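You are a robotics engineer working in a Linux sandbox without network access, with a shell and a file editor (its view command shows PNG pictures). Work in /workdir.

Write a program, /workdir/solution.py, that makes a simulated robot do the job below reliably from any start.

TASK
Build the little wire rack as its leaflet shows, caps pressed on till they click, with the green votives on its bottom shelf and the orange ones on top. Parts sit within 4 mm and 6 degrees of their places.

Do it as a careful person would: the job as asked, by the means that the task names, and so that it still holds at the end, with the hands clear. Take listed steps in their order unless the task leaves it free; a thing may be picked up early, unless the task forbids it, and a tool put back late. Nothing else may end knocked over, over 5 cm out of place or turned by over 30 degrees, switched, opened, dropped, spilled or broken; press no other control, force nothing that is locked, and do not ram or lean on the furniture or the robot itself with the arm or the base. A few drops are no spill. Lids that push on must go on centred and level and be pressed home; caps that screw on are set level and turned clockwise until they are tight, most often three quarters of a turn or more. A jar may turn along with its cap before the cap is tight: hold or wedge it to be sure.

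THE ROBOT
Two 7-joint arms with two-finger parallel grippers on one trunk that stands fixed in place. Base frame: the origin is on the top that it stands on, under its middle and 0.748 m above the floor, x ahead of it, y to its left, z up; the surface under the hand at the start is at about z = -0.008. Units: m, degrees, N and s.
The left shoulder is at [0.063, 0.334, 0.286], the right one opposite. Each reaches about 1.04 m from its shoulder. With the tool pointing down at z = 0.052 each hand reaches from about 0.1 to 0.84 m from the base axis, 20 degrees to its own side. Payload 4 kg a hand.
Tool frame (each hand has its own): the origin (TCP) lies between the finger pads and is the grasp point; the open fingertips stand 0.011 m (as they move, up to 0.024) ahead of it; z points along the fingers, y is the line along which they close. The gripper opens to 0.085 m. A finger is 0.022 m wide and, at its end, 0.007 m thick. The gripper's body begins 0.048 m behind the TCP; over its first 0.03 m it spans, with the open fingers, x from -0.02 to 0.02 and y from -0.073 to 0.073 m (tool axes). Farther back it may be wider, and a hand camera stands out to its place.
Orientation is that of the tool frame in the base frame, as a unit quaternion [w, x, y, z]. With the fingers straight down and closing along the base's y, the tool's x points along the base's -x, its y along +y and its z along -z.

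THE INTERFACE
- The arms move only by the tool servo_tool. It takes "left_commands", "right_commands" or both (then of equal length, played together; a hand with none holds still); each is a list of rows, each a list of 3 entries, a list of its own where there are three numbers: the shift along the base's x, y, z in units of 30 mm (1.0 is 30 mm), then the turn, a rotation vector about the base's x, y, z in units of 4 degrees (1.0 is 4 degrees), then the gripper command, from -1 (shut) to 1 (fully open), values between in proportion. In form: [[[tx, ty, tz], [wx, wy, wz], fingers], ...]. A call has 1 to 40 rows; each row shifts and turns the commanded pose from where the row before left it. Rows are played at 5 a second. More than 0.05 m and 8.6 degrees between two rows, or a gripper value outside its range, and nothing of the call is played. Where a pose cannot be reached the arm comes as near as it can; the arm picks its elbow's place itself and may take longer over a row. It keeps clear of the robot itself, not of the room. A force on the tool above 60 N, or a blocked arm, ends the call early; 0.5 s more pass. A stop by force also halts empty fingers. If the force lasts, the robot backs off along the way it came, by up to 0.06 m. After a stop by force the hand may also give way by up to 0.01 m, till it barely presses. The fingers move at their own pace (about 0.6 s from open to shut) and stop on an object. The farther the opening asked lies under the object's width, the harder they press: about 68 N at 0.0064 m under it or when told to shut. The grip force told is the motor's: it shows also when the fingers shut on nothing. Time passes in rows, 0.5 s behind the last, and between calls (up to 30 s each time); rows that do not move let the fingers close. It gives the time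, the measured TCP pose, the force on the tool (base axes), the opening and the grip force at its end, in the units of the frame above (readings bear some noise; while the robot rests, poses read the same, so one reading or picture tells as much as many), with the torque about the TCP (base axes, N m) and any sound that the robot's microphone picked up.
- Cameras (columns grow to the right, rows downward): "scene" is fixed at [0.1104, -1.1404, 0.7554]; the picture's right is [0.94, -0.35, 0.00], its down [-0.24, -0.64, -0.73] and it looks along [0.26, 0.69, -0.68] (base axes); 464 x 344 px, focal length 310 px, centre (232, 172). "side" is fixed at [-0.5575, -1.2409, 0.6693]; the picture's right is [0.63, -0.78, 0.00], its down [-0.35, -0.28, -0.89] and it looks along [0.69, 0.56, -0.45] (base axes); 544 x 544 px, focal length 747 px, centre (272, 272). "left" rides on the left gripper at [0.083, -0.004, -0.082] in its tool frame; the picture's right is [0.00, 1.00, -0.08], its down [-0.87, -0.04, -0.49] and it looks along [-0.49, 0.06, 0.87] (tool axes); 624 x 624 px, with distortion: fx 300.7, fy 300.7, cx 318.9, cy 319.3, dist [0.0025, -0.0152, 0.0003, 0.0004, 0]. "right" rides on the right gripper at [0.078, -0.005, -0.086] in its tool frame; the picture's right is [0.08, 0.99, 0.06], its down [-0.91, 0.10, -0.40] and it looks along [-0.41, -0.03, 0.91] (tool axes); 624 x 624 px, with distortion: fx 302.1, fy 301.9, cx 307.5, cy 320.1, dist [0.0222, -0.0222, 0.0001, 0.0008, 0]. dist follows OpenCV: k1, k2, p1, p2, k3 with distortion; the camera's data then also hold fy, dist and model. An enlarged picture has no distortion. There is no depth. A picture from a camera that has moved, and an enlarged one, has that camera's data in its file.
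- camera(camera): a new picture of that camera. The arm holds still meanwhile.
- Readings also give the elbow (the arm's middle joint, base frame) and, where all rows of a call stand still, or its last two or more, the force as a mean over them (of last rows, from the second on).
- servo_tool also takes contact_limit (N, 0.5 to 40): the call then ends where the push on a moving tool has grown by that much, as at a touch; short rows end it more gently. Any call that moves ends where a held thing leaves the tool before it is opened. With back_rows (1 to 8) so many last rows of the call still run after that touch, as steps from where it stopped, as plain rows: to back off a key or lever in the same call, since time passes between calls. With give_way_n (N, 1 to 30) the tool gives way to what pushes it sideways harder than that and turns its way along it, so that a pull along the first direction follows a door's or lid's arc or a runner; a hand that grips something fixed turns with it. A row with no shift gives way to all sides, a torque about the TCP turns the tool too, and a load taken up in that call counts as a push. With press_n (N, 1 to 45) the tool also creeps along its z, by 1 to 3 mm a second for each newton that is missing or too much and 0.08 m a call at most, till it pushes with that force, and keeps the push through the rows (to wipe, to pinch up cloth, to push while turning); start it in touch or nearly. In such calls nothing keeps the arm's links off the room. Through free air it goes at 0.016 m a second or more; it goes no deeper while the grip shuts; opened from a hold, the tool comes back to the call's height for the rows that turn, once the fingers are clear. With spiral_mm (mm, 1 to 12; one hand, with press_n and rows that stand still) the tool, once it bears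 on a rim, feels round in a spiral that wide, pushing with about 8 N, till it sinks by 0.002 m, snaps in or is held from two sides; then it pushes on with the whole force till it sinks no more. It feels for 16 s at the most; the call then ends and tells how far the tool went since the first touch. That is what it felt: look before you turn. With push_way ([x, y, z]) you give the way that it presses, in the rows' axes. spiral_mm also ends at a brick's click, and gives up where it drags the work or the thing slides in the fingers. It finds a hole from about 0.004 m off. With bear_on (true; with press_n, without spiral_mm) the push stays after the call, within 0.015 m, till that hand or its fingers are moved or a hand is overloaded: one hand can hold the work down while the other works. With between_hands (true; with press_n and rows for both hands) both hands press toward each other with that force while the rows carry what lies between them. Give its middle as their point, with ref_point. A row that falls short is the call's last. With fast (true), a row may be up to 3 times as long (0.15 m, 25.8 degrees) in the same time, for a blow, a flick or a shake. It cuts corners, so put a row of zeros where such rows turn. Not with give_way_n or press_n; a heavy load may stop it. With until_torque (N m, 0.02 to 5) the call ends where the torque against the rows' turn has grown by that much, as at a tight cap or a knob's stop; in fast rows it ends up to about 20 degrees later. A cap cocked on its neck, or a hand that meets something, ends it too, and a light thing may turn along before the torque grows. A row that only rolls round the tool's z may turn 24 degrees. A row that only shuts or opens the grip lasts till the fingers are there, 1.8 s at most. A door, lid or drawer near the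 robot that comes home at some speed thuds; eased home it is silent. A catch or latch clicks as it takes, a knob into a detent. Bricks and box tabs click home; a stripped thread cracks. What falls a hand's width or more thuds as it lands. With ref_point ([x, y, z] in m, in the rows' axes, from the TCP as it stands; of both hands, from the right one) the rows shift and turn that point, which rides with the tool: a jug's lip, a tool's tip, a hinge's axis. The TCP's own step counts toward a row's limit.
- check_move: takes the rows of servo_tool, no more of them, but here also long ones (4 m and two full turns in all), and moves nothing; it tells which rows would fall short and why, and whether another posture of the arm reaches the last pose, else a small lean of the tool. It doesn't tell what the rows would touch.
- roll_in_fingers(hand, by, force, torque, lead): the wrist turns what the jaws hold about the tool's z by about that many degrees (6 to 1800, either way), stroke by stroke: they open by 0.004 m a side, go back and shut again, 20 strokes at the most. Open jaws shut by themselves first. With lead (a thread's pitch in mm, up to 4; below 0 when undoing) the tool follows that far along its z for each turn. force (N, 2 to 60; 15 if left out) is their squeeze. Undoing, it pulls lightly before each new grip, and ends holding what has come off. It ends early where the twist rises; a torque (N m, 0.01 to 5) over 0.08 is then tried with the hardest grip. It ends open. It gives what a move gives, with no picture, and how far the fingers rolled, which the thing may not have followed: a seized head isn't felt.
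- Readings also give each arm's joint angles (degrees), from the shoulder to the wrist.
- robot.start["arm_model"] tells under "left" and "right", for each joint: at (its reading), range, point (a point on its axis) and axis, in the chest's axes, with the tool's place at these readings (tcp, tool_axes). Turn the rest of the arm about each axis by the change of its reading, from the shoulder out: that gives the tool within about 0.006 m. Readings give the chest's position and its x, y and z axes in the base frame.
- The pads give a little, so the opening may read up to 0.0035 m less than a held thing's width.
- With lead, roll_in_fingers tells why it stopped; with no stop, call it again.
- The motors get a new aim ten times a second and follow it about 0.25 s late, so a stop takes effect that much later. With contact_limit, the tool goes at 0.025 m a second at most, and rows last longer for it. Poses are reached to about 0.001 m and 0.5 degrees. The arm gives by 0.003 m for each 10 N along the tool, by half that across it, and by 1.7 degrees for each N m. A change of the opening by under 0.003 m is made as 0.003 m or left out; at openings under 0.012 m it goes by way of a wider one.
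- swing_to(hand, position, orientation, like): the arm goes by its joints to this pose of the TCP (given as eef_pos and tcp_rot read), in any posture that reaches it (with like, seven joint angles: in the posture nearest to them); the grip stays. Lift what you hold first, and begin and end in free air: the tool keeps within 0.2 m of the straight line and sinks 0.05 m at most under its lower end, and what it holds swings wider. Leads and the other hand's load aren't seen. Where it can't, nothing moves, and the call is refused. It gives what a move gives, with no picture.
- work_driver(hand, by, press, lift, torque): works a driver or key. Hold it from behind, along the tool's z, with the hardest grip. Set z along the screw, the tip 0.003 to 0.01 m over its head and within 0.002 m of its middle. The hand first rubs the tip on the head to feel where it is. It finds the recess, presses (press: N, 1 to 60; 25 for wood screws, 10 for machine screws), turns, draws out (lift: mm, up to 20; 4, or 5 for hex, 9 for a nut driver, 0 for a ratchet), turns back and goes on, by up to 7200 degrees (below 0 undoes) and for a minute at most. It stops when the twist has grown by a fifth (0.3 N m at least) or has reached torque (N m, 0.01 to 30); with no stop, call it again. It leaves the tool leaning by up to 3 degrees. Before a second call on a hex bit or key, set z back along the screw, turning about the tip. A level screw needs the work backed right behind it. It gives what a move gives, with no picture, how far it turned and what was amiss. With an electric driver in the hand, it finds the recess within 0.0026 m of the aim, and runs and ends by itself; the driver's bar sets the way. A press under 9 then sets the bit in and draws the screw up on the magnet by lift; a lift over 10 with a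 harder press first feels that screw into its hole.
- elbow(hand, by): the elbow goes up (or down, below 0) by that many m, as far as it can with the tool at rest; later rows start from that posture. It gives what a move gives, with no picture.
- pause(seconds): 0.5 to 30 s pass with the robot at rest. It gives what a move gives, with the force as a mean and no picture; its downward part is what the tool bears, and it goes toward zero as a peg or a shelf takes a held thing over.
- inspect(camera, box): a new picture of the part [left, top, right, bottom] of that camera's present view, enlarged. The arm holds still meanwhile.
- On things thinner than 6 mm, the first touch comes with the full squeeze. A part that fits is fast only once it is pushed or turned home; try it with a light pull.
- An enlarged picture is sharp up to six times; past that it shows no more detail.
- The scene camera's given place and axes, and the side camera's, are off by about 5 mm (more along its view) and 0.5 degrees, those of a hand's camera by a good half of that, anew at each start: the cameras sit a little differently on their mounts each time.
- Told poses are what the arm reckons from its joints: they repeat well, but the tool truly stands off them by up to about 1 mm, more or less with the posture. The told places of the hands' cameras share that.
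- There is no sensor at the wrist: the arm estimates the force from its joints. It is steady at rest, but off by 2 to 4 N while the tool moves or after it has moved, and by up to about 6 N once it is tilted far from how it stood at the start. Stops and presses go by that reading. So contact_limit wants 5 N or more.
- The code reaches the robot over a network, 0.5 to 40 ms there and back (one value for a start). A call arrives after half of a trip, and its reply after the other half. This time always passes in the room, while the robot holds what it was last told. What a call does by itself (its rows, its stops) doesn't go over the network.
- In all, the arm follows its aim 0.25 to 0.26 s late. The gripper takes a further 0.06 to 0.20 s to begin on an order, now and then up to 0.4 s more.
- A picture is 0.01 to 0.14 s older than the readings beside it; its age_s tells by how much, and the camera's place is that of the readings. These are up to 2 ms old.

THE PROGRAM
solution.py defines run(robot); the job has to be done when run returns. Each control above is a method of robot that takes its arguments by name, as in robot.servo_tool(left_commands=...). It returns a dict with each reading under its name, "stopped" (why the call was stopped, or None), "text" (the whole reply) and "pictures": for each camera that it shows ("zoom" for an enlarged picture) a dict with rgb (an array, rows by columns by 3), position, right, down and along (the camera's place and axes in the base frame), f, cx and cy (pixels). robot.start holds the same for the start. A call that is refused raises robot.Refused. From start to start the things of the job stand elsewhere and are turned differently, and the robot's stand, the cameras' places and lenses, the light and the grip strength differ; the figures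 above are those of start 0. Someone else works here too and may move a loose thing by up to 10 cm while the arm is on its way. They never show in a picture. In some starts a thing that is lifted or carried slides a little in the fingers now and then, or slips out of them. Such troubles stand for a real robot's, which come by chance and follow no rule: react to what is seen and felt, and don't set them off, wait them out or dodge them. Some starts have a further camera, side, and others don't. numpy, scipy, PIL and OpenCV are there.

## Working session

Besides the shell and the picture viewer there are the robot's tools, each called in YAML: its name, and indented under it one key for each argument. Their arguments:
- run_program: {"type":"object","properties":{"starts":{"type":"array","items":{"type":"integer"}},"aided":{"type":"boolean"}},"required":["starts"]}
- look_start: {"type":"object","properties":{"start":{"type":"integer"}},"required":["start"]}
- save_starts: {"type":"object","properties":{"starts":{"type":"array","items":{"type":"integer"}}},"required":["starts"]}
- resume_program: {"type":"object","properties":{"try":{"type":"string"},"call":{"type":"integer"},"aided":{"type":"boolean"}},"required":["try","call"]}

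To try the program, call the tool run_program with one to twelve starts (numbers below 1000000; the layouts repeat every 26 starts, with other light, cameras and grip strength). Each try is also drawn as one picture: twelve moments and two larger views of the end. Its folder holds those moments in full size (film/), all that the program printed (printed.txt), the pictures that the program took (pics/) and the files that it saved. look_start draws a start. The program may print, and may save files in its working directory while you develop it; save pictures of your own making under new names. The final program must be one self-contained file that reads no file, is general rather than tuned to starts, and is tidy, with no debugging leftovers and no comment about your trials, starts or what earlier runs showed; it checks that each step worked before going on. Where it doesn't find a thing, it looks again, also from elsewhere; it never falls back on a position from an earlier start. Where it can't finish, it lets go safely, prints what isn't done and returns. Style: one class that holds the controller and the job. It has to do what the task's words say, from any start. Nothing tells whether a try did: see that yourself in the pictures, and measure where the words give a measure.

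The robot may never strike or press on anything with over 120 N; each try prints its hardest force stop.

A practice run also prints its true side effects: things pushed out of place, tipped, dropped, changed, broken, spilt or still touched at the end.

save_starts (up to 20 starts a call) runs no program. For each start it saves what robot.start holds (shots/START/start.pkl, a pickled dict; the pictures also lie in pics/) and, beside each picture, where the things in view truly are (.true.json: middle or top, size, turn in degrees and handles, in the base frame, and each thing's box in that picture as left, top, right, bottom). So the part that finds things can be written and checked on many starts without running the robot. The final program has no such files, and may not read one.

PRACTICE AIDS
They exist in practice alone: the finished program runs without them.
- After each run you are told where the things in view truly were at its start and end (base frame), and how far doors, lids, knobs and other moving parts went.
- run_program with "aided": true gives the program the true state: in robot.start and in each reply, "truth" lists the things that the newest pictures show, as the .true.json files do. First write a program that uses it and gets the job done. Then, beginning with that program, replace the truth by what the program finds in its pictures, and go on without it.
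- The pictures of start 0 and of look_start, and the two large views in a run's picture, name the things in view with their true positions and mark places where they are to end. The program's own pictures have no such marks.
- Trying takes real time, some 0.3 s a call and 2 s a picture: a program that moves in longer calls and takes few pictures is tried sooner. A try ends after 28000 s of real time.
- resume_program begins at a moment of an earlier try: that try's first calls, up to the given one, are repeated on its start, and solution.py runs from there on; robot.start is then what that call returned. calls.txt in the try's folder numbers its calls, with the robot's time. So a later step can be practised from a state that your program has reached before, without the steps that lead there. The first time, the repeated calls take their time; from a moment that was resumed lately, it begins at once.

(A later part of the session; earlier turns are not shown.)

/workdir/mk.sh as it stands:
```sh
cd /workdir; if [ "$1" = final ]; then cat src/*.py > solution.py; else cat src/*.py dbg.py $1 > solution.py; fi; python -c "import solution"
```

```bash
cd /workdir && cat src/g_job.py | sed -n 420,670p
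```

```text
        start, pushed = hand.tool[:3, 3], np.zeros(3)
        while not done() and hand.force[2] < force and pushed[2] > -0.035:
            shift = 0.7 * (start - hand.tool[:3, 3]) * (1, 1, 0) - 1.5 * MM * Z
            pushed += shift
            if not self.move(hand, shifted(hand.tool, shift), rest=1):
                return
        sunk = (start - hand.tool[:3, 3]) * Z
        if pushed.any():
            self.move(hand, shifted(hand.tool, -pushed - sunk), step=3 * MM)

    def seat(self, hand, tool, step):
        """Lower the held part till it bears, feeling round if it catches; tells whether the tool got to the pose."""
        def proud():
            return (hand.tool - tool)[2, 3]

        self.move(hand, shifted(tool, (step.depth + 0.04) * Z), step=0.008)
        for gap in step.leeway + 0.008, step.leeway:
            if not self.move(hand, shifted(tool, (step.depth + gap) * Z), step=0.004, contact_limit=8):
                return False
        free, lowest = hand.force[2], tool[2, 3] - step.leeway - 3 * MM
        bears = self.touch_down(hand, lowest)
        if step.depth and proud() > 3 * MM:
            self.move(hand, rest=5, press_n=10, spiral_mm=3, push_way=[0, 0, -1])
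            bears = proud() > -3 * MM and self.touch_down(hand, lowest)
        if bears and proud() < step.depth - 3 * MM:
            self.press(hand, free + 15, lambda: proud() < 1.5 * MM)
        return bears and abs(proud() + 0.7 * MM) < step.leeway

    def sound(self, hand, step, place):
        """Measure how high a rail sits in the fingers, by standing it on the deck beside its sockets."""
        tool = self.rack.pose @ shifted(place, (5 * MM, -0.3 * place[1, 3], step.depth)) @ inverse(hand.hold)
        self.move(hand, shifted(tool, 0.035 * Z), step=0.008)
        if self.touch_down(hand, tool[2, 3] - 0.015):
            hand.hold = inverse(shifted(tool, (hand.tool - tool)[2, 3] * Z)) @ tool @ hand.hold

    def aim(self, hand, step, place):
        """Measure where the rack stands from just over the place, by a pin or socket that is to take the held part."""
        footprint, ahead = blocks_of(Record(kind=hand.load.kind, pose=place)), apply(hand.tool, 0.08 * X)
        seats = [mark for mark in step.marks if clearance(mark.offset[None], footprint) < MM]
        for mark in sorted(seats, key=lambda mark: apart(apply(self.rack.pose, mark.offset), ahead))[:2]:
            pose = self.measure(hand, [mark], self.rack.pose, 6 * MM, STANDING * (1, 1, 0, 0, 0, 0))
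            if pose is not None:
                self.set_rack(pose)
                return

    def put(self, hand, step, place):
        """Bring the held part to the place and seat it. If it can't be seen in the fingers, try to either side too."""
        kind = hand.load.kind
        distance = 0.1 if kind.name == "shelf" else 0.065
        for aside in 0, 5 * MM, -5 * MM:
            self.travel(hand, hovering(self.rack.pose @ place @ inverse(hand.hold), distance))
            seen = self.feel(hand)
            self.aim(hand, step, place)
            if kind.name == "rail":
                self.sound(hand, step, place)
            tool = self.rack.pose @ place @ inverse(hand.hold) @ frame((not seen) * aside * X)
            if self.seat(hand, tool, step):
                return
            self.move(hand, shifted(hand.tool, ((tool - hand.tool)[2, 3] + step.depth + 0.015) * Z), step=0.006)
        raise Setback(f"a {kind.name} would not go into its place")

    def release(self, hand):
        hand.load = None
        if hand.grip:
            opening, hand.grip = hand.grip.opening, None
            self.set_fingers(hand, max(opening, hand.width + 3 * MM))
            self.move(hand, backed(hand.tool, 0.02), backed(hand.tool), step=0.008)

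    def put_back(self, plan):
        """Set the held part down where it came from, else on a free place, else straight below the hand."""
        hand, holder = plan.hand, amended(SET_DOWN, depth=STUD * MM if plan.part.kind.rests else 0.0)
        for step, place in (holder, plan.origin), *((SET_DOWN, place) for place in self.free_places()):
            with contextlib.suppress(*self.troubles):
                if hand.load:
                    self.travel(hand, hovering(self.rack.pose @ place @ inverse(hand.hold)))
                    self.seat(hand, self.rack.pose @ place @ inverse(hand.hold), step)
                return
        self.touch_down(hand, self.table)

    def click(self, hand, cap):
        """Press a cap home with the shut fingertips; tells whether it clicked."""
        axes = hand.tool[:3, :3]
        tips = (-9 * MM * np.sign(round(axes[2, 0], 1)), 0, fingertip(0))
        tool = frame(apply(cap.pose, CAP * self.scale * MM * Z) - axes @ tips, axes)
        self.set_fingers(hand, 0.0)
        for force in 46, 52, 52:
            self.move(hand, shifted(tool, 0.012 * Z), step=0.008)
            self.move(hand, shifted(tool, 0.006 * Z))
            force += hand.force[2]
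            if self.touch_down(hand, tool[2, 3] - 6 * MM):
                self.press(hand, force, lambda: self.clicked)
            self.move(hand, shifted(hand.tool, 0.01 * Z), backed(tool, 0.045), step=0.008)
            if self.clicked:
                break
        return self.clicked

    def check(self, hand, part):
        """See that the part sits in its place; in doubt, look again from elsewhere."""
        marks = part.kind.marks
        for turn in (0, 90, 45) if len(part.kind.spins) > 2 else (90, 45):
            with contextlib.suppress(Setback):
                pose = self.look_at(hand, part, marks, turn) if turn else self.locate(hand, part, marks)
                if sits(part.kind, pose, part.pose):
                    return
        raise Setback(f"a {part.kind.name} is off its place")

    def carry(self, plan, step=SET_DOWN):
        """Take the part to the place, and check that it sits there; tells whether it does."""
        hand, part = plan.hand, plan.part
        try:
            self.pick(plan)
            self.clicked = False
            self.put(hand, step, plan.place)
            self.release(hand)
            part.place, part.pose = plan.place, self.rack.pose @ plan.place
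            snaps = part.kind.name == "cap" and step is not SET_DOWN
            if snaps and (self.clicked or self.click(hand, part)):
                return True
            if part.kind.waiting:
                self.check(hand, part)
                self.unclicked += snaps
                return True
        except self.troubles as trouble:
            print(f"Setback: {trouble}; looking again.")
            if hand.load:
                self.put_back(plan)
            self.release(hand)
        self.find_again(part)
        return False

    def beds(self, part, places):
        """Ways to lay a fallen part on the places such that one more move can stand it up."""
        for place, yaw in itertools.product(places, (90, 270, 0, 180)):
            bed = place @ resting(part.kind, np.zeros(3), rot(yaw * DEG * Z) @ rot(90 * DEG * X))
            if self.choose([amended(part, pose=self.rack.pose @ bed)], place, gone=[part]).cost < np.inf:
                yield bed

    def righting(self, part):
        """The move that stands a fallen part on a free place; failing that, lays it there more handily or as it is."""
        places = self.free_places()
        as_it_is = resting(part.kind, np.zeros(3), (inverse(self.rack.pose) @ part.pose)[:3, :3])
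        elsewhere = [place @ as_it_is for place in places
                     if apart((self.rack.pose @ place)[:3, 3], part.pose[:3, 3]) > 0.1]
        for lean in 0.22, 0.6:
            part.kind = amended(part.kind, lean=lean)
            if plan := self.first_plan([part], itertools.chain(places, self.beds(part, places[:2]), elsewhere[:2])):
                return plan
        return None

    # ------------------------------------------------------------ the steps

    def waiting_for(self, step):
        return [part for part in self.loose if part.kind.name == step.name and part.kind.waiting
                and (not step.colour or (part.redness > 0.2) == (step.colour == "orange"))]

    def cost_later(self, part, place, steps):
        """How hard it will be to bring the part to the place once these steps are done."""
        coming = [Record(kind=self.kit[step.name], pose=self.rack.pose @ seat)
                  for step in steps for seat in step.places]
        gone = [other for step in steps for other in self.waiting_for(step)]
        return min(self.choose([part], place, blocks_of(*coming), gone).cost, 100)

    def clear_site(self):
        """Move aside the caps and votives that the rising rack would shut in."""
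        for step in self.steps[5], self.steps[7]:
            for _ in range(len(step.places) + 1):
                shut_in = [part for part in self.waiting_for(step)
                           if apart(part.pose[:3, 3], self.rack.pose[:3, 3]) < 0.25
                           and self.cost_later(part, frame(0.24 * Z), self.steps[:5]) > 4]
                plan = shut_in and self.first_plan(shut_in, self.free_places())
                if not plan:
                    break
                self.carry(plan)

    def plan_for(self, step, place):
        """The easiest move, or None. Of the two shelves, the one goes first that the rack would hem in more."""
        parts = self.waiting_for(step)
        if step is self.steps[2]:
            plans = filter(None, (self.first_plan([part], [place]) for part in parts))
            return min(plans, default=None,
                       key=lambda plan: plan.cost - self.cost_later(plan.part, self.steps[4].places[0], self.steps[:4]))
        on_rack = [part for part in parts if (abs((inverse(self.rack.pose) @ part.pose)[:2, 3]) < (0.135, 0.085)).all()]
        return self.first_plan(on_rack[:1] or parts, [place]) if parts else None

    def fit(self, step, place):
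        """Get a part into this place of the rack. Where no move will do, take a fresh look at all the loose parts."""
        fresh_looks = 2
        for attempt in range(14):
            fallen = next((part for part in self.loose if not part.kind.waiting), None)
            if fallen and (plan := self.righting(fallen)):
                self.carry(plan)
                continue
            if attempt or not step.done:
                self.find_rack(step)
            if plan := self.plan_for(step, place):
                if self.carry(plan, step):
                    return plan.part
            elif fresh_looks:
                fresh_looks, self.loose = fresh_looks - 1, []
                self.survey()
            else:
                raise Setback(f"no {step.name} is to be seen where a hand can take it")
        raise Setback(f"a {step.name} could not be fitted")

    def prepare(self):
        for hand in self.hands:
            self.move(hand, *climb(hand, hand.tool, 0.42))
        self.survey()
        if self.missing("footed shelf"):
            raise Setback("the footed shelf is not to be seen")
        self.at_first.middles = [middle_of(part) for part in self.loose]
        if not any(map(self.missing, COUNTS)):
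            self.at_first.edges = [point for part in self.loose for mark in part.kind.waiting
                                   for point in apply(part.pose, mark.offset + mark.shape.at[::4])]
        self.rack = next(part for part in self.loose if part.kind.name == "footed shelf")
        self.rack.place, self.loose, self.fitted = np.eye(4), without(self.loose, self.rack), [self.rack]
        self.clear_site()

    def assemble(self):
        for step in self.steps:
            for place in step.places[len(step.done):]:
                part = self.fit(step, place)
                self.loose = without(self.loose, part)
                self.fitted.append(part)
                step.done.append(part)

    def left_undone(self):
        undone = [f"{len(step.places) - len(step.done)} x {' '.join(filter(None, (step.colour, step.name)))} not fitted"
                  for step in self.steps or make_steps(1.0) if len(step.done) < len(step.places)]
        return undone + ([f"{self.unclicked} x cap not heard to click"] if self.unclicked else [])

    def build(self):
        try:
            self.prepare()
            self.assemble()
        except self.troubles as trouble:
            print(f"Stopped: {trouble}.")
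        for hand in self.hands:
            with contextlib.suppress(*self.troubles):
                self.release(hand)
                self.park(hand)
        undone = self.left_undone()
        print(f"Not done: {', '.join(undone)}." if undone else "The rack is built and stocked.")


def run(robot):
    RackBuilder(robot).build()
```

```bash
cd /workdir && cat src/c_parts.py src/f_arm.py
```

```text
# ---------------------------------------------------------------- the kit
# Sizes are in mm for a kit of scale 1. A part's frame has its origin in the middle of its underside.

COUNTS = {"footed shelf": 1, "shelf": 2, "long post": 4, "short post": 4, "votive": 4, "cap": 4, "rail": 2}
LOOK_ALIKES = [["footed shelf"], ["shelf"], ["long post", "short post"], ["votive"], ["cap"], ["rail"]]
CORNERS = [(105, 56), (-105, 56), (-105, -56), (105, -56)]
SOCKETS = [(60, 62.8), (-60, 62.8), (-60, -62.8), (60, -62.8)]
STANDS = [(36, 0), (-36, 0)]
COLLAR, FOOT, STUD, PIN, BLOCK, LEG = 14.0, 5.6, 15.2, 29.0, 14.5, 10.5
LONG, SHORT, CAP, VOTIVE, RAIL, HOLDER = 120.6, 92.5, 22.0, 50.0, 44.5, 42.2
STANDING = np.array([5 * MM, 5 * MM, 0.5 * MM, 0, 0, 3 * DEG])


def turned(rings, drums=()):
    """A round figure from rings (z, radius) and solid drums (from z, to z, radius)."""
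    return [(0, 0, z, r) for z, r in rings], [((0, 0, low), (0, 0, high), r) for low, high, r in drums]


def rail_figure(lowest=LEG):
    bend = [(52 + 8 * np.cos(a), 0, RAIL - 10 + 8 * np.sin(a)) for a in np.linspace(0, np.pi / 2, 5)]
    half = [(60, 0, lowest), *bend]
    line = half + [(-x, y, z) for x, y, z in half[::-1]]
    return [], [(a, b, 2) for a, b in zip(line, line[1:])] + [((-57, 0, 28.3), (57, 0, 28.3), 1.5)]


def grooves(length):
    return np.arange(25.1, length - PIN - 8, 12.7)


def post_figure(length):
    shoulder, lips = length - PIN, [(z + lip, 8) for z in grooves(length) for lip in (-0.6, 0.6)]
    return turned([(length, 3), (length - 1.5, 4.5), (shoulder, 4.5), (shoulder, 8), (0, 8), (0, 5), *lips],
                  [(shoulder, length - 1.5, 4.5), (0, shoulder, 8)])


def deck_figure(top):
    wires = [((x, -53, top - 0.8), (x, 53, top - 0.8), 0.8) for x in range(-75, 76, 10)]
    for side, z in itertools.product((1, -1), (top - 1.7, top - 12)):
        wires += [((-94, 56 * side, z), (94, 56 * side, z), 1.5), ((105 * side, -45, z), (105 * side, 45, z), 1.5)]
    return [], wires


def oblong(left, front, right, back, z):
    corners = [(left, front, z), (right, front, z), (right, back, z), (left, back, z)]
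    return [(corners[index - 1], corners[index], 0) for index in range(4)]


def make_marks(figure, scale, places=((0, 0, 0),)):
    shape = make_shape(*figure, scale, 1.5)
    return [Record(shape=shape, figure=figure, offset=np.array(place) * scale * MM) for place in places]


def at_corners(height, corners=CORNERS):
    return [(x, y, height) for x, y in corners]


COLLAR_FIGURE = turned([(0, 5.45), (0, 10), (-COLLAR, 10)], [(-COLLAR, 0, 10)])
STUD_FIGURE = turned([(STUD, 3), (STUD - 1.5, 4.5), (0, 10), (-COLLAR, 10)], [(0, STUD - 1.5, 4.5), (-COLLAR, 0, 10)])
PIN_FIGURE = turned([(PIN, 3), (PIN - 1.5, 4.5), (0, 4.5), (0, 8)], [(0, PIN - 1.5, 4.5), (-20, 0, 8)])
SOCKET_FIGURE = turned([(0, 5.43), (0, 3.55), (-1.27, 2.33)])
CAP_FIGURE = turned([(CAP - 2.5, 10.4), (0, 10.4)], [(0, CAP - 2.5, 10.4)])
VOTIVE_FIGURE = turned([(VOTIVE, 22), (VOTIVE, 19.9), (0, 20)], [(z, z + 9.8, 20.2 + z / 25) for z in range(0, 50, 10)])
DOME = [(x, 0, CAP + 0.2 - x * x / 40) for x in (-9, -3, 3, 9)]
GLEAM = [((x, y, 2), (x, y, CAP - 6), 0) for x, y in ((-4.5, 9.5), (0, 10.5), (4.5, 9.5))]
FALLEN_CAP_FIGURE = (CAP_FIGURE[0] + [(0, 0, 0, 5.1)],
                     CAP_FIGURE[1] + GLEAM + [(a, b, 0) for a, b in zip(DOME, DOME[1:])])


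def pinch(point, yaw, tilt, bite, width, room, cost=0.0):
    """A grip: the fingertips reach the bite past the point, shut to the width and open by the room."""
    tool = backed(frame(np.multiply(point, MM), pointing(yaw, tilt)), fingertip(width * MM) - bite * MM)
    return Record(pose=tool, point=point, width=width * MM, widest=(width + 3) * MM, opening=(width + room) * MM,
                  cost=cost)


def from_above(height, bite, width, room, asides=(0,), least_tilt=-45):
    """Grips on an upright part; tilted fingertips reach no lower than straight ones."""
    return [pinch((aside, 0, height), 0, tilt, (bite - 8 * abs(np.sin(tilt))) / np.cos(tilt), width, room,
                  3.8 * abs(tilt) + 0.5 * bool(aside))
            for aside in asides for tilt in np.arange(least_tilt, 46, 9) * DEG]


def from_aside(heights, width):
    """Grips on a round part from all sides, for when it has fallen; the deeper and the wider open, the better."""
    return [pinch((0, 0, height), 0, tilt * DEG, bite, width, room, (8 - bite) ** 2 / 8 + (13 - room) / 5)
            for height, tilt, bite, room in itertools.product(heights, range(-165, 181, 15), (8, 6, 3), (13, 5))]


def askew(length, width):
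    """Grips over the corners or on the ends of a stubby part that lies against something. It turns as they shut."""
    grips = []
    for skew in np.arange(15, 360, 30) * DEG:
        span = width * abs(np.cos(skew)) + length * abs(np.sin(skew))
        grip = pinch((0, 0, length / 2), 0, 90 * DEG, 7, width, span - width + 8, 6)
        grips.append(amended(grip, pose=grip.pose @ upright((0, 0, 0), skew), widest=(span + 2) * MM))
    return grips


def by_corners(scale):
    """Grips with one finger on a collar and the other in the angle behind it: these bear a shelf's leverage."""
    outer, inner = 10 * scale, 11 + 2.1 * scale
    inset = (inner - outer) / np.sqrt(8)
    return [pinch((105 * scale - inset, side * (56 * scale - inset), 7), (turn - 45 * side) * DEG, 0, 6.2,
                  outer + inner, min(39 * scale - 31.5, 7), turn / 180) for side in (1, -1) for turn in (0, 180)]


def by_ends(scale):
    """Grips on the end of a shelf whose corners are out of reach."""
    return [pinch((105 * scale, aside * scale, 7), yaw * DEG, tilt, (6.2 - 11 * abs(np.sin(tilt))) / np.cos(tilt),
                  3 * scale, 13, 8 + 3 * abs(tilt) + abs(aside) / 20)
            for aside, yaw, tilt in itertools.product((0, 28, -28), (90, -90), (0, 20 * DEG, -20 * DEG))]


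def make_kit(scale):
    """The kinds of part.

    marks: the shapes that tell one, each with its place on the part. waiting, held: the same, in its
    holder and in the hand. whole: all of its outline.
    bulk: the room it takes, as blocks (x, y, from z, to z, half length, half width, rounding).
    rests: how high over the table it waits. rings: their height and radii, to spot it from above.
    spins: the turns about its z that leave it the same. slack, play: how far it may be from where it was
    seen, on the table and in the hand.
    chance: the match that look-alikes reach. lean: how far from level the fingers may close on it.
    fallen: the same kind when it lies about anyhow.
    """
    k, kit = scale * MM, {}

    def kind(name, marks, more, bulk, rests, rings, grips, chance, turns=24, sway=(0, 0, 0)):
        circles, rods = [], []
        for mark in marks + more:
            circles += [(*(ring[:3] + mark.offset / k), ring[3]) for ring in mark.figure[0]]
            rods += [(a + mark.offset / k, b + mark.offset / k, r) for a, b, r in mark.figure[1]]
        kit[name] = Record(
            name=name, marks=marks, waiting=marks, held=marks, whole=make_shape(circles, rods, scale, 1.5),
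            bulk=np.array(bulk) * k, rests=rests * k, rings=np.array(rings) * k, grips=grips,
            spins=np.array([upright((0, 0, 0), turn * 2 * np.pi / turns) for turn in range(turns)]),
            slack=STANDING * (1, 1, 1, 1, 1, turns == 2),
            play=np.r_[0.8 * MM, 0.5 * MM, 0.6 * MM, np.multiply(sway, DEG)], chance=chance, lean=0.22, fallen=None)

    def fallen(name, figure, length, size, grips, chance):
        kit[name].fallen = amended(kit[name], waiting=[], held=[], rests=0.0, grips=grips, chance=chance, length=length,
                                   size=size * k, middle=length / 2 * k * Z, whole=make_shape(*figure, scale, 1.5),
                                   sparse=make_shape(*figure, scale, size / 12))

    def shelf(name, corner, top, height, more):
        bulk = [(0, 0, 0, top, 76, 69, 0), *((x, y, 0, height, 0, 0, 11) for x, y in CORNERS)]
        for side in 1, -1:
            bulk += [(105 * side, 0, 0, top, 2, 56, 0), (0, 56 * side, 0, top, 105, 2, 0)]
        kind(name, make_marks(corner, scale, at_corners(top)), more + make_marks(deck_figure(top), scale), bulk, 0,
             (top, 10), by_corners(scale) + by_ends(scale), 0.48, 2, (2, 3, 0.7))

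    def post(name, length):
        bulk = [(0, 0, 0, length - PIN, 0, 0, 8), (0, 0, 0, length, 0, 0, 4.5)]
        kind(name, make_marks(post_figure(length), scale), [], bulk, BLOCK, (length - PIN, 8),
             from_above((length - 14) * scale, 12 * scale, 9 * scale, 10, least_tilt=-18), 0.38, sway=(0.7, 3, 0))
        fallen(name, post_figure(length), length, length / 2, from_aside([(length - 14) * scale], 9 * scale)
               + from_aside(np.arange(length - PIN - 12, 9, -17) * scale, 16 * scale), 0.42)

    sockets = make_marks(SOCKET_FIGURE, scale, at_corners(COLLAR, SOCKETS))
    shelf("shelf", COLLAR_FIGURE, COLLAR, COLLAR, sockets)
    shelf("footed shelf", STUD_FIGURE, FOOT + COLLAR, FOOT + COLLAR + STUD, [])
    post("long post", LONG)
    post("short post", SHORT)
    kind("votive", make_marks(VOTIVE_FIGURE, scale), [], [(0, 0, 0, VOTIVE, 0, 0, 22)], 0, (VOTIVE, 22, 19.9),
         from_above(29 * scale, 12 * scale, 44 * scale, 12), 0.55)
    kind("cap", make_marks(CAP_FIGURE, scale), [], [(0, 0, 0, CAP, 0, 0, 10.4)], 0, (CAP - 2.5, 10.4),
         from_above(11 * scale, 8 * scale, 20.8 * scale, 10), 0.52)
    kind("rail", make_marks(rail_figure(), scale), make_marks(rail_figure(0), scale), [(0, 0, 0, RAIL, 60, 0, 2)],
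         BLOCK - LEG, (RAIL - 2,), from_above(35 * scale, 19 * scale, 4 * scale, 12, (0, 28, -28)), 0.44, 2)
    fallen("votive", VOTIVE_FIGURE, VOTIVE, 28,
           from_aside(np.array([39, 25, 11]) * scale, 43 * scale) + askew(VOTIVE * scale, 43 * scale), 0.57)
    fallen("cap", FALLEN_CAP_FIGURE, CAP, 16,
           from_aside(np.array([10, 14, 6]) * scale, 20.8 * scale) + askew(CAP * scale, 20.8 * scale), 0.52)
    kit["rail"].waiting = make_marks(([], rail_figure()[1] + oblong(-80, -15, 80, 55, LEG)), scale)
    kit["rail"].held, kit["shelf"].held = [], kit["shelf"].marks + sockets
    return kit


def make_steps(scale):
    """The leaflet's steps, in the footed shelf's frame.

    Each has its kind of part, the places that take one, how deep it slides on there, and the marks that
    show where the rack stands by then.
    """
    def step(name, places, depth, figure, marks, colour=None):
        return Record(name=name, colour=colour, places=[frame(np.array(place) * scale * MM) for place in places],
                      depth=depth * scale * MM, leeway=4.2 * MM, marks=make_marks(figure, scale, marks), done=[])

    bottom = FOOT + COLLAR
    middle = bottom + LONG - PIN + COLLAR
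    top = middle + SHORT - PIN + COLLAR
    return [
        step("long post", at_corners(bottom), STUD, STUD_FIGURE, at_corners(bottom)),
        step("votive", at_corners(bottom, STANDS), 0, PIN_FIGURE, at_corners(middle - COLLAR), "green"),
        step("shelf", [(0, 0, middle - COLLAR)], PIN, PIN_FIGURE, at_corners(middle - COLLAR)),
        step("short post", at_corners(middle), STUD, STUD_FIGURE, at_corners(middle)),
        step("shelf", [(0, 0, top - COLLAR)], PIN, PIN_FIGURE, at_corners(top - COLLAR)),
        step("cap", at_corners(top), STUD, STUD_FIGURE, at_corners(top)),
        step("rail", [(0, y, top - LEG) for _, y in SOCKETS[1:3]], LEG, SOCKET_FIGURE, at_corners(top, SOCKETS)),
        step("votive", at_corners(top, STANDS), 0, CAP_FIGURE, at_corners(top), "orange"),
    ]


def sits(kind, pose, place):
    """Whether a part that is seen in this pose is in the place."""
    off = inverse(place) @ pose
    turn = max(tilt_of(off), abs(wrap(yaw_of(off), np.pi)) * (len(kind.spins) == 2))
    allowed = {"votive": 3.2, "rail": (7, 3.2, 3.2)}.get(kind.name, 5)
    return np.linalg.norm(off[:3, 3] / MM / allowed) < 1 and turn < 3 * DEG


def block(pose, low, high, half=(0, 0), rounding=0.0):
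    """A box along the pose's z whose upright edges are rounded; a cylinder if it is all rounding."""
    pose, half = pose @ frame((low + high) / 2 * Z), np.array([*half, (high - low) / 2])
    return Record(pose=pose, half=half, rounding=rounding, span=abs(pose[:3, :3]) @ (half + (rounding, rounding, 0)))


def blocks_of(*parts):
    return [block(part.pose @ frame((x, y, 0)), low, high, half, rounding)
            for part in parts for x, y, low, high, *half, rounding in part.kind.bulk]


def clearance(points, blocks, radii=0.0, enough=0.05):
    """The least distance between balls at the points and the blocks, counted up to what is enough."""
    radii, least = np.broadcast_to(radii, len(points)), enough
    low, high = (points - radii[:, None]).min(0), (points + radii[:, None]).max(0)
    middles, spans = np.reshape([(solid.pose[:3, 3], solid.span) for solid in blocks], (-1, 2, 3)).transpose(1, 0, 2)
    near = (np.maximum(middles - high, low - middles) < spans + enough).all(1)
    for solid in itertools.compress(blocks, near):
        x, y, z = (abs((points - solid.pose[:3, 3]) @ solid.pose[:3, :3]) - solid.half).T
        level = np.hypot(np.maximum(x, 0), np.maximum(y, 0)) + np.minimum(np.maximum(x, y), 0) - solid.rounding
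        gaps = np.hypot(np.maximum(level, 0), np.maximum(z, 0)) + np.minimum(np.maximum(level, z), 0)
        least = min(least, (gaps - radii).min())
    return least


# ---------------------------------------------------------------- the arms
# Postures keep the elbow up, over the line from the shoulder to the wrist. Angles are in radians.

UPPER, FORE, WRIST = 0.4208, 0.3143, 0.3095
LOWEST, HIGHEST = np.array([(-165, -115, -1, 14, -91, -112, -160), (165, 115, 1, 144, 91, 112, 160)]) * DEG
HOVER, LIFT = 0.06, 0.035


def pointing(yaw, tilt=0.0):
    """The axes of a tool that points down with its camera toward the yaw, tilted about the line it closes along."""
    return rot(yaw * Z) @ rot(tilt * Y) * (1, -1, -1)


def backed(tool, by=HOVER):
    return shifted(tool, -by * tool[:3, 2])


def hovering(tool, by=HOVER):
    """Where a laden hand waits: back along the tool, so that its camera sees the place, and clear of it."""
    return shifted(backed(tool, by), max(0.045 + by * tool[2, 2], 0) * Z)


def posture(hand, tool):
    reach = apply(tool, -WRIST * Z) - hand.shoulder
    turn = np.arctan2(reach[1], reach[0])
    bend = np.arccos(np.clip((reach @ reach - UPPER ** 2 - FORE ** 2) / (2 * UPPER * FORE), -1, 1))
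    lean = np.arctan2(np.hypot(*reach[:2]), reach[2]) - np.arctan2(FORE * np.sin(bend), UPPER + FORE * np.cos(bend))
    wrist = (rot(turn * Z) @ rot((lean + bend) * Y)).T @ tool[:3, :3] * (-1, -1, 1)
    roll = wrap(np.arctan2(wrist[1, 2], wrist[0, 2]), np.pi)
    wrist = rot(-roll * Z) @ wrist
    pitch, spin = np.arctan2(wrist[0, 2], wrist[2, 2]), np.arctan2(wrist[1, 0], wrist[1, 1])
    return np.array([turn, lean, 0, bend, roll, pitch, spin])


def links(hand, angles):
    """The frames of the upper arm, the forearm and the tool."""
    turn, lean, _, bend, roll, pitch, spin = angles
    upper = frame(hand.shoulder, rot(turn * Z) @ rot(lean * Y))
    fore = upper @ frame(UPPER * Z, rot(bend * Y))
    return upper, fore, fore @ frame(FORE * Z, rot(roll * Z) @ rot(pitch * Y)) @ upright(WRIST * Z, spin + np.pi)


def strain(hand, tool):
    """How awkward the pose is for the arm; infinite if it is out of reach."""
    angles = posture(hand, tool)
    if (angles < LOWEST).any() or (angles > HIGHEST).any():
        return np.inf
    bend, roll, _, spin = angles[3:] / DEG
    return 0.8 * ((bend - 80) / 63) ** 8 + 0.5 * (roll / 90) ** 2 + 0.6 * (spin / 160) ** 4


def raised(hand, tool, height):
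    """The pose lifted to that height, and drawn in as far as the arm's reach demands."""
    tool = shifted(tool, max(height - tool[2, 3], 0) * Z)
    reach = apply(tool, -WRIST * Z) - hand.shoulder
    excess = np.hypot(*reach[:2]) - np.sqrt(max(0.712 ** 2 - reach[2] ** 2, 0.01))
    return shifted(tool, -max(excess, 0) * unit(reach * (1, 1, 0)))


def climb(hand, tool, height, step=0.04):
    count = max(int(np.ceil((height - tool[2, 3]) / step)), 1)
    return [raised(hand, tool, z) for z in np.linspace(tool[2, 3], height, count + 1)[1:]]


def sweep(hand, start, end):
    """The poses that the tool passes when the arm goes by its joints."""
    first, last = posture(hand, start), posture(hand, end)
    count = int((abs(last - first) / (4, 4, 4, 6, 10, 10, 12)).max() / DEG) + 2
    return [links(hand, angles)[2] for angles in np.linspace(first, last, count)]


def trunk_blocks():
    return [block(frame((0.03, 0, 0)), 0, 0.14, rounding=0.058), block(frame((-0.17, 0, 0)), 0, 1, (0.23, 0.04))]


def column_blocks(hand):
    foot = frame(hand.shoulder * (1, 1, 0))
    return [block(foot, -0.02, 0.004, (0.053, 0.053)), block(foot, 0, 0.29, rounding=0.056)]


def arm_blocks(hand, tool):
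    upper, fore, _ = links(hand, posture(hand, tool))
    return [block(upper, 0, UPPER + 0.05, rounding=0.06), block(fore, 0, FORE + 0.05, rounding=0.06),
            block(tool, -WRIST, 0.025, rounding=0.11), *column_blocks(hand)]


@functools.lru_cache(16)
def hand_cover(opening):
    balls = []
    for index, hull in enumerate(hand_hulls(opening)):
        spacing, radius = (9 * MM, 0) if index < 6 else (14 * MM, 4 * MM)
        counts = [int(np.linalg.norm(hull[7] - hull[7 - corner]) / spacing) + 2 for corner in (4, 2, 1)]
        grid = np.stack(np.meshgrid(*(np.linspace(0, 1, count) for count in counts)), -1).reshape(-1, 3)
        grid = grid[(grid % 1 == 0).any(1)]
        weights = abs(1 - np.array(list(itertools.product((0, 1), repeat=3))) - grid[:, None]).prod(2)
        balls.append(np.c_[weights @ hull, np.full(len(grid), radius)])
    return np.vstack(balls)


def hand_balls(opening, kind=None, hold=None):
    """Small balls that cover the hand and what it holds: their places in the tool frame, and their radii.

    A fallen part counts as a little smaller than it is, since it may lie against things.
    """
    balls = hand_cover(opening)
    if kind:
        radius = 0 if kind.waiting else -6 * MM
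        balls = np.vstack([balls, np.insert(apply(hold, kind.whole.at[::4]), 3, radius, axis=1)])
    return balls[:, :3], balls[:, 3]


def room(hand, tool, balls, blocks, enough):
    """The least gap between the arm in this pose and the blocks, or between its hand and the arm itself."""
    upper, fore, _ = links(hand, posture(hand, tool))
    bones = [apply(link, np.outer(np.linspace(*span, 9), Z))
             for link, span in ((upper, (0.08, UPPER)), (fore, (0, FORE)), (tool, (-WRIST, -0.15)))]
    own = column_blocks(hand) + [block(upper, 0, UPPER, rounding=0.045)]
    return min(clearance(np.vstack(bones), blocks, 0.052, enough),
               clearance(apply(tool, balls[0]), blocks + own, balls[1], enough))


def handy_turns(kind, grip, pose):
    """The turns of a part with which the fingers come from above and close along a level line."""
    ups = pose[2] @ kind.spins @ grip.pose
    return list(kind.spins[(abs(ups[:, 1]) < kind.lean) & (ups[:, 2] < -0.4)])


def takes(kind, grip):
    """Whether the hand's body stays clear of the part in this grip."""
    points, radii = hand_balls(grip.opening)
    return clearance(apply(grip.pose, points[radii > 0]), blocks_of(Record(kind=kind, pose=np.eye(4)))) > 3 * MM


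def station_cost(hand, tool, empty, laden, blocks, table):
    """How awkward it is to work in this pose: to come and go along the tool and straight up."""
    heights = apply(tool, empty[0])[:, 2] - table
    headroom = heights[empty[1] > 0].min()
    if heights.min() < -MM or headroom < 0.01:
        return np.inf
    cost = max(strain(hand, pose) for pose in (tool, backed(tool), hovering(tool)))
    if cost == np.inf:
        return cost
    above = [hovering(tool), shifted(tool, LIFT * Z), *climb(hand, backed(tool), 0.3, 0.06)]
    stops = [(backed(tool, by), empty) for by in (0, HOVER / 2)] + [(pose, laden) for pose in above]
    gap = min(15 * MM, headroom - 0.01)
    for pose, balls in stops:
        gap = room(hand, pose, balls, blocks, gap)
        if gap < 0:
            return np.inf
    return cost + 4 * (1 - gap / (15 * MM)) ** 2 + 15 * max(0.09 - headroom, 0)


def stations(hand, kind, grip, sites, table, budget):
    """The ways for the hand to hold a part in this grip at the sites, as far as they cost less than the budget."""
    empty, laden, found = hand_balls(grip.opening), hand_balls(grip.width, kind, inverse(grip.pose)), []
    for site in sites:
        for turn in handy_turns(kind, grip, site.pose):
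            tool = site.pose @ turn @ grip.pose
            cost = station_cost(hand, tool, empty, laden, site.blocks, table)
            if cost < budget:
                found.append(Record(site=site, turn=turn, cost=cost, wrist=posture(hand, tool)[6]))
    return found


def route(hand, start, goal, balls, blocks, table):
    """A low way to the goal that keeps clear: poses to rise through, to swing to and to sink through."""
    best, least = None, np.inf
    for height in np.arange(max(min(start[2, 3], goal[2, 3], 0.45), 0.2), 0.5, 0.035):
        up, down = climb(hand, start, height), [goal] + climb(hand, goal, height)
        first, last = posture(hand, up[-1]), posture(hand, down[-1])
        halfway = links(hand, (first + last) / 2)[2]
        wide = frame(hand.shoulder * (1, 1, 0) + 0.45 * bearing((first[0] + last[0]) / 2) + height * Z, halfway[:3, :3])
        direct = [halfway] if abs(first - last)[:6].max() > 70 * DEG else []
        for detour, via in enumerate((direct, [raised(hand, wide, height)])):
            cost, gap, stops = height + 0.05 * detour, 0.04, [up[-1], *via, down[-1]]
            if cost + 4 * MM / gap >= least or detour and strain(hand, via[0]) == np.inf:
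                continue
            for tool in (pose for leg in zip(stops, stops[1:]) for pose in sweep(hand, *leg)):
                gap = min(gap, apply(tool, balls[0])[:, 2].min() - table - 0.11)
                gap = room(hand, tool, balls, blocks, gap) if gap > 0 else gap
            if gap > 0 and cost + 4 * MM / gap < least:
                best, least = (up, stops[1:], down[-2::-1]), cost + 4 * MM / gap
    return best
```

```bash
cd /workdir && echo '{}' > cfg.txt && sh mk.sh final && wc -l solution.py && awk 'length>120' solution.py | wc -l && grep -n "print(\|open(\|pickle\|truth\|debug\|TODO" solution.py; python -m pyflakes solution.py 2>&1 | head; cat src/a_head.py
```

```text
1965 solution.py
0
1842:            print(f"Setback: {trouble}; looking again.")
1955:            print(f"Stopped: {trouble}.")
1961:        print(f"Not done: {', '.join(undone)}." if undone else "The rack is built and stocked.")
python3.13: No module named pyflakes
"""Build the little wire rack and stock it with its votives."""
import contextlib
import functools
import itertools
from types import SimpleNamespace as Record

import cv2
import numpy as np
from scipy import ndimage
from scipy.optimize import least_squares
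from scipy.spatial.transform import Rotation

MM = 0.001
DEG = np.pi / 180
X, Y, Z = np.eye(3)


# ---------------------------------------------------------------- geometry

def unit(v):
    v = np.asarray(v, float)
    return v / np.maximum(np.linalg.norm(v, axis=-1, keepdims=True), 1e-12)


def wrap(angle, period=2 * np.pi):
    return (angle + period / 2) % period - period / 2


def rot(vector):
    return cv2.Rodrigues(np.asarray(vector, float))[0]


def rotvec(matrix):
    return Rotation.from_matrix(matrix).as_rotvec()


def frame(position=(0, 0, 0), axes=np.eye(3)):
    pose = np.eye(4)
    pose[:3, :3], pose[:3, 3] = axes, position
    return pose


def upright(position, yaw=0.0):
    return frame(position, rot(yaw * Z))


def inverse(pose):
    return frame(-pose[:3, :3].T @ pose[:3, 3], pose[:3, :3].T)


def apply(pose, points):
    return np.asarray(points, float) @ pose[:3, :3].T + pose[:3, 3]


def shifted(pose, by):
    return frame(pose[:3, 3] + by, pose[:3, :3])


def yaw_of(pose):
    return np.arctan2(pose[1, 0], pose[0, 0])


def tilt_of(pose):
    return np.arccos(np.clip(pose[2, 2], -1, 1))


def bearing(angle):
    return np.array([np.cos(angle), np.sin(angle), 0.0])


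def apart(a, b):
    """Level distance between two points."""
    return np.linalg.norm((np.asarray(a) - b)[..., :2], axis=-1)


def amended(record, **changes):
    return Record(**{**vars(record), **changes})


def without(things, *unwanted):
    return [thing for thing in things if not any(thing is other for other in unwanted)]
```

run_program:
  starts: [110]

```text
start 110: the program ran to its end; ended at 1852 s after 2013 calls; force stops 0; side effects: none; picture: runs/029_start110/film.png
truly, at the start (base frame, m): footed wire shelf middle [0.268, -0.065, 0.01], turned 16.0 degrees; long post middle [0.477, -0.069, 0.071], turned -77.0 degrees; long post middle [0.494, 0.012, 0.071], turned 160.0 degrees; long post middle [0.493, -0.173, 0.071], turned 138.0 degrees; long post middle [0.457, -0.181, 0.071], turned -168.0 degrees; small wire shelf middle [0.271, 0.21, -0.001], turned -93.0 degrees; short post middle [0.508, -0.018, 0.056], turned -137.0 degrees; short post middle [0.522, -0.161, 0.056], turned -112.0 degrees; short post middle [0.457, -0.029, 0.056], turned 145.0 degrees; short post middle [0.505, -0.204, 0.056], turned 153.0 degrees; small wire shelf middle [0.344, -0.367, -0.001], turned -86.0 degrees; guard rail middle [0.503, -0.383, 0.02], turned 97.0 degrees; guard rail middle [0.46, -0.388, 0.02], turned 97.0 degrees; green votive middle [0.44, 0.274, 0.018], turned 177.0 degrees; green votive middle [0.418, 0.167, 0.018], turned -87.0 degrees; orange votive middle [0.493, 0.137, 0.018], turned 85.0 degrees
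truly, at the end (base frame, m): footed wire shelf middle [0.267, -0.067, 0.01], turned 17.0 degrees; long post middle [0.358, 0.023, 0.078], turned -75.0 degrees; long post middle [0.142, -0.041, 0.078], turned 117.0 degrees; long post middle [0.393, -0.092, 0.078], turned 124.0 degrees; long post middle [0.176, -0.157, 0.078], turned 164.0 degrees; small wire shelf middle [0.267, -0.067, 0.119], turned -163.0 degrees; short post middle [0.358, 0.023, 0.177], turned -149.0 degrees; short post middle [0.177, -0.157, 0.177], turned -140.0 degrees; short post middle [0.142, -0.042, 0.177], turned 117.0 degrees; short post middle [0.393, -0.093, 0.177], turned 153.0 degrees; small wire shelf middle [0.267, -0.067, 0.203], turned -163.0 degrees; guard rail middle [0.247, -0.002, 0.223], turned -163.0 degrees; guard rail middle [0.408, -0.275, -0.006], turned 91.0 degrees; green votive middle [0.305, -0.058, 0.04], turned 134.0 degrees; green votive middle [0.23, -0.078, 0.04], turned -81.0 degrees; orange votive middle [0.493, 0.137, 0.018], turned 85.0 degrees
Setback: a votive is not where it should be; looking again.
Setback: a rail is off its place; looking again.
Stopped: no rail is to be seen where a hand can take it.
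Not done: 1 x rail not fitted, 2 x orange votive not fitted.
```

View /workdir/runs/029_start110/film.png

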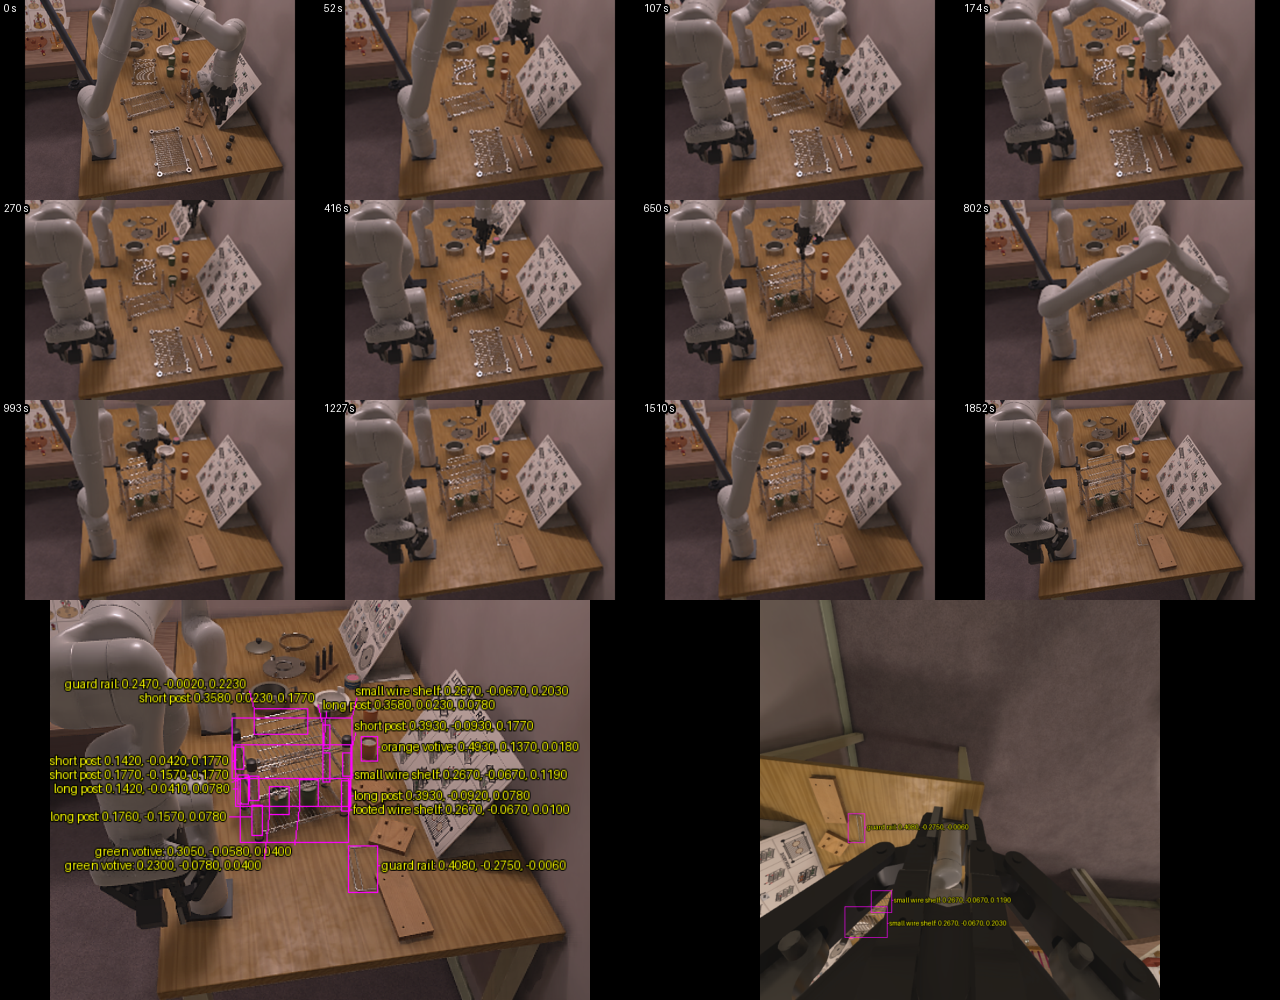

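```bash
cd /workdir && ls runs/029_start110 && head -5 runs/029_start110/calls.txt && wc -l runs/029_start110/calls.txt && ls runs/029_start110/pics | wc -l && cat cl.py
```

```text
calls.txt
film
film.png
pics
printed.txt
solution.py
1 2.6 s servo_tool
2 4.3 s servo_tool
3 5.0 s servo_tool
4 12.8 s swing_to
5 14.0 s servo_tool
2013 runs/029_start110/calls.txt
2006
# helpers for runs of the clean build (no log): scans from the saved pictures
from dd import *
def rawview(r,c):
    n=picno(r)[c];j=json.load(open(f'{rdir(r)}/pics/{n:03d}_zoom.json'));rgb=cv2.imread(f'{rdir(r)}/pics/{n:03d}_zoom.png')[...,::-1].copy()
    return Record(rgb=rgb,pose=RackBuilder.camera_pose(j),f=j['f'],centre=np.array((j['cx']-.5,j['cy']-.5)),hidden=np.zeros(rgb.shape[:2],np.uint8))
def rawscan(r,firsts): return [stitched([rawview(r,c) for c in range(f,f+6)]) for f in firsts]
def cut(v,p,h=.07,s=400):
    c=project(v,p);z=s/2/(h*v.f/apply(inverse(v.pose),p)[2]);im=cv2.warpAffine(v.rgb,np.c_[z*np.eye(2),s/2-z*c],(s,s),flags=cv2.INTER_CUBIC)
    return np.clip(im[...,::-1]*(130/max(np.median(im.max(2)),20)),0,255).astype(np.uint8)
if __name__=='__main__':
    r='023_start96';V=rawscan(r,[473,482,491,500,736,745,754])+[rawview(r,732)]
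    sheet([cut(v,np.array([.42,-.45,.01]),.1) for v in V[:7]]+[V[7].rgb[...,::-1]],4,350)
```

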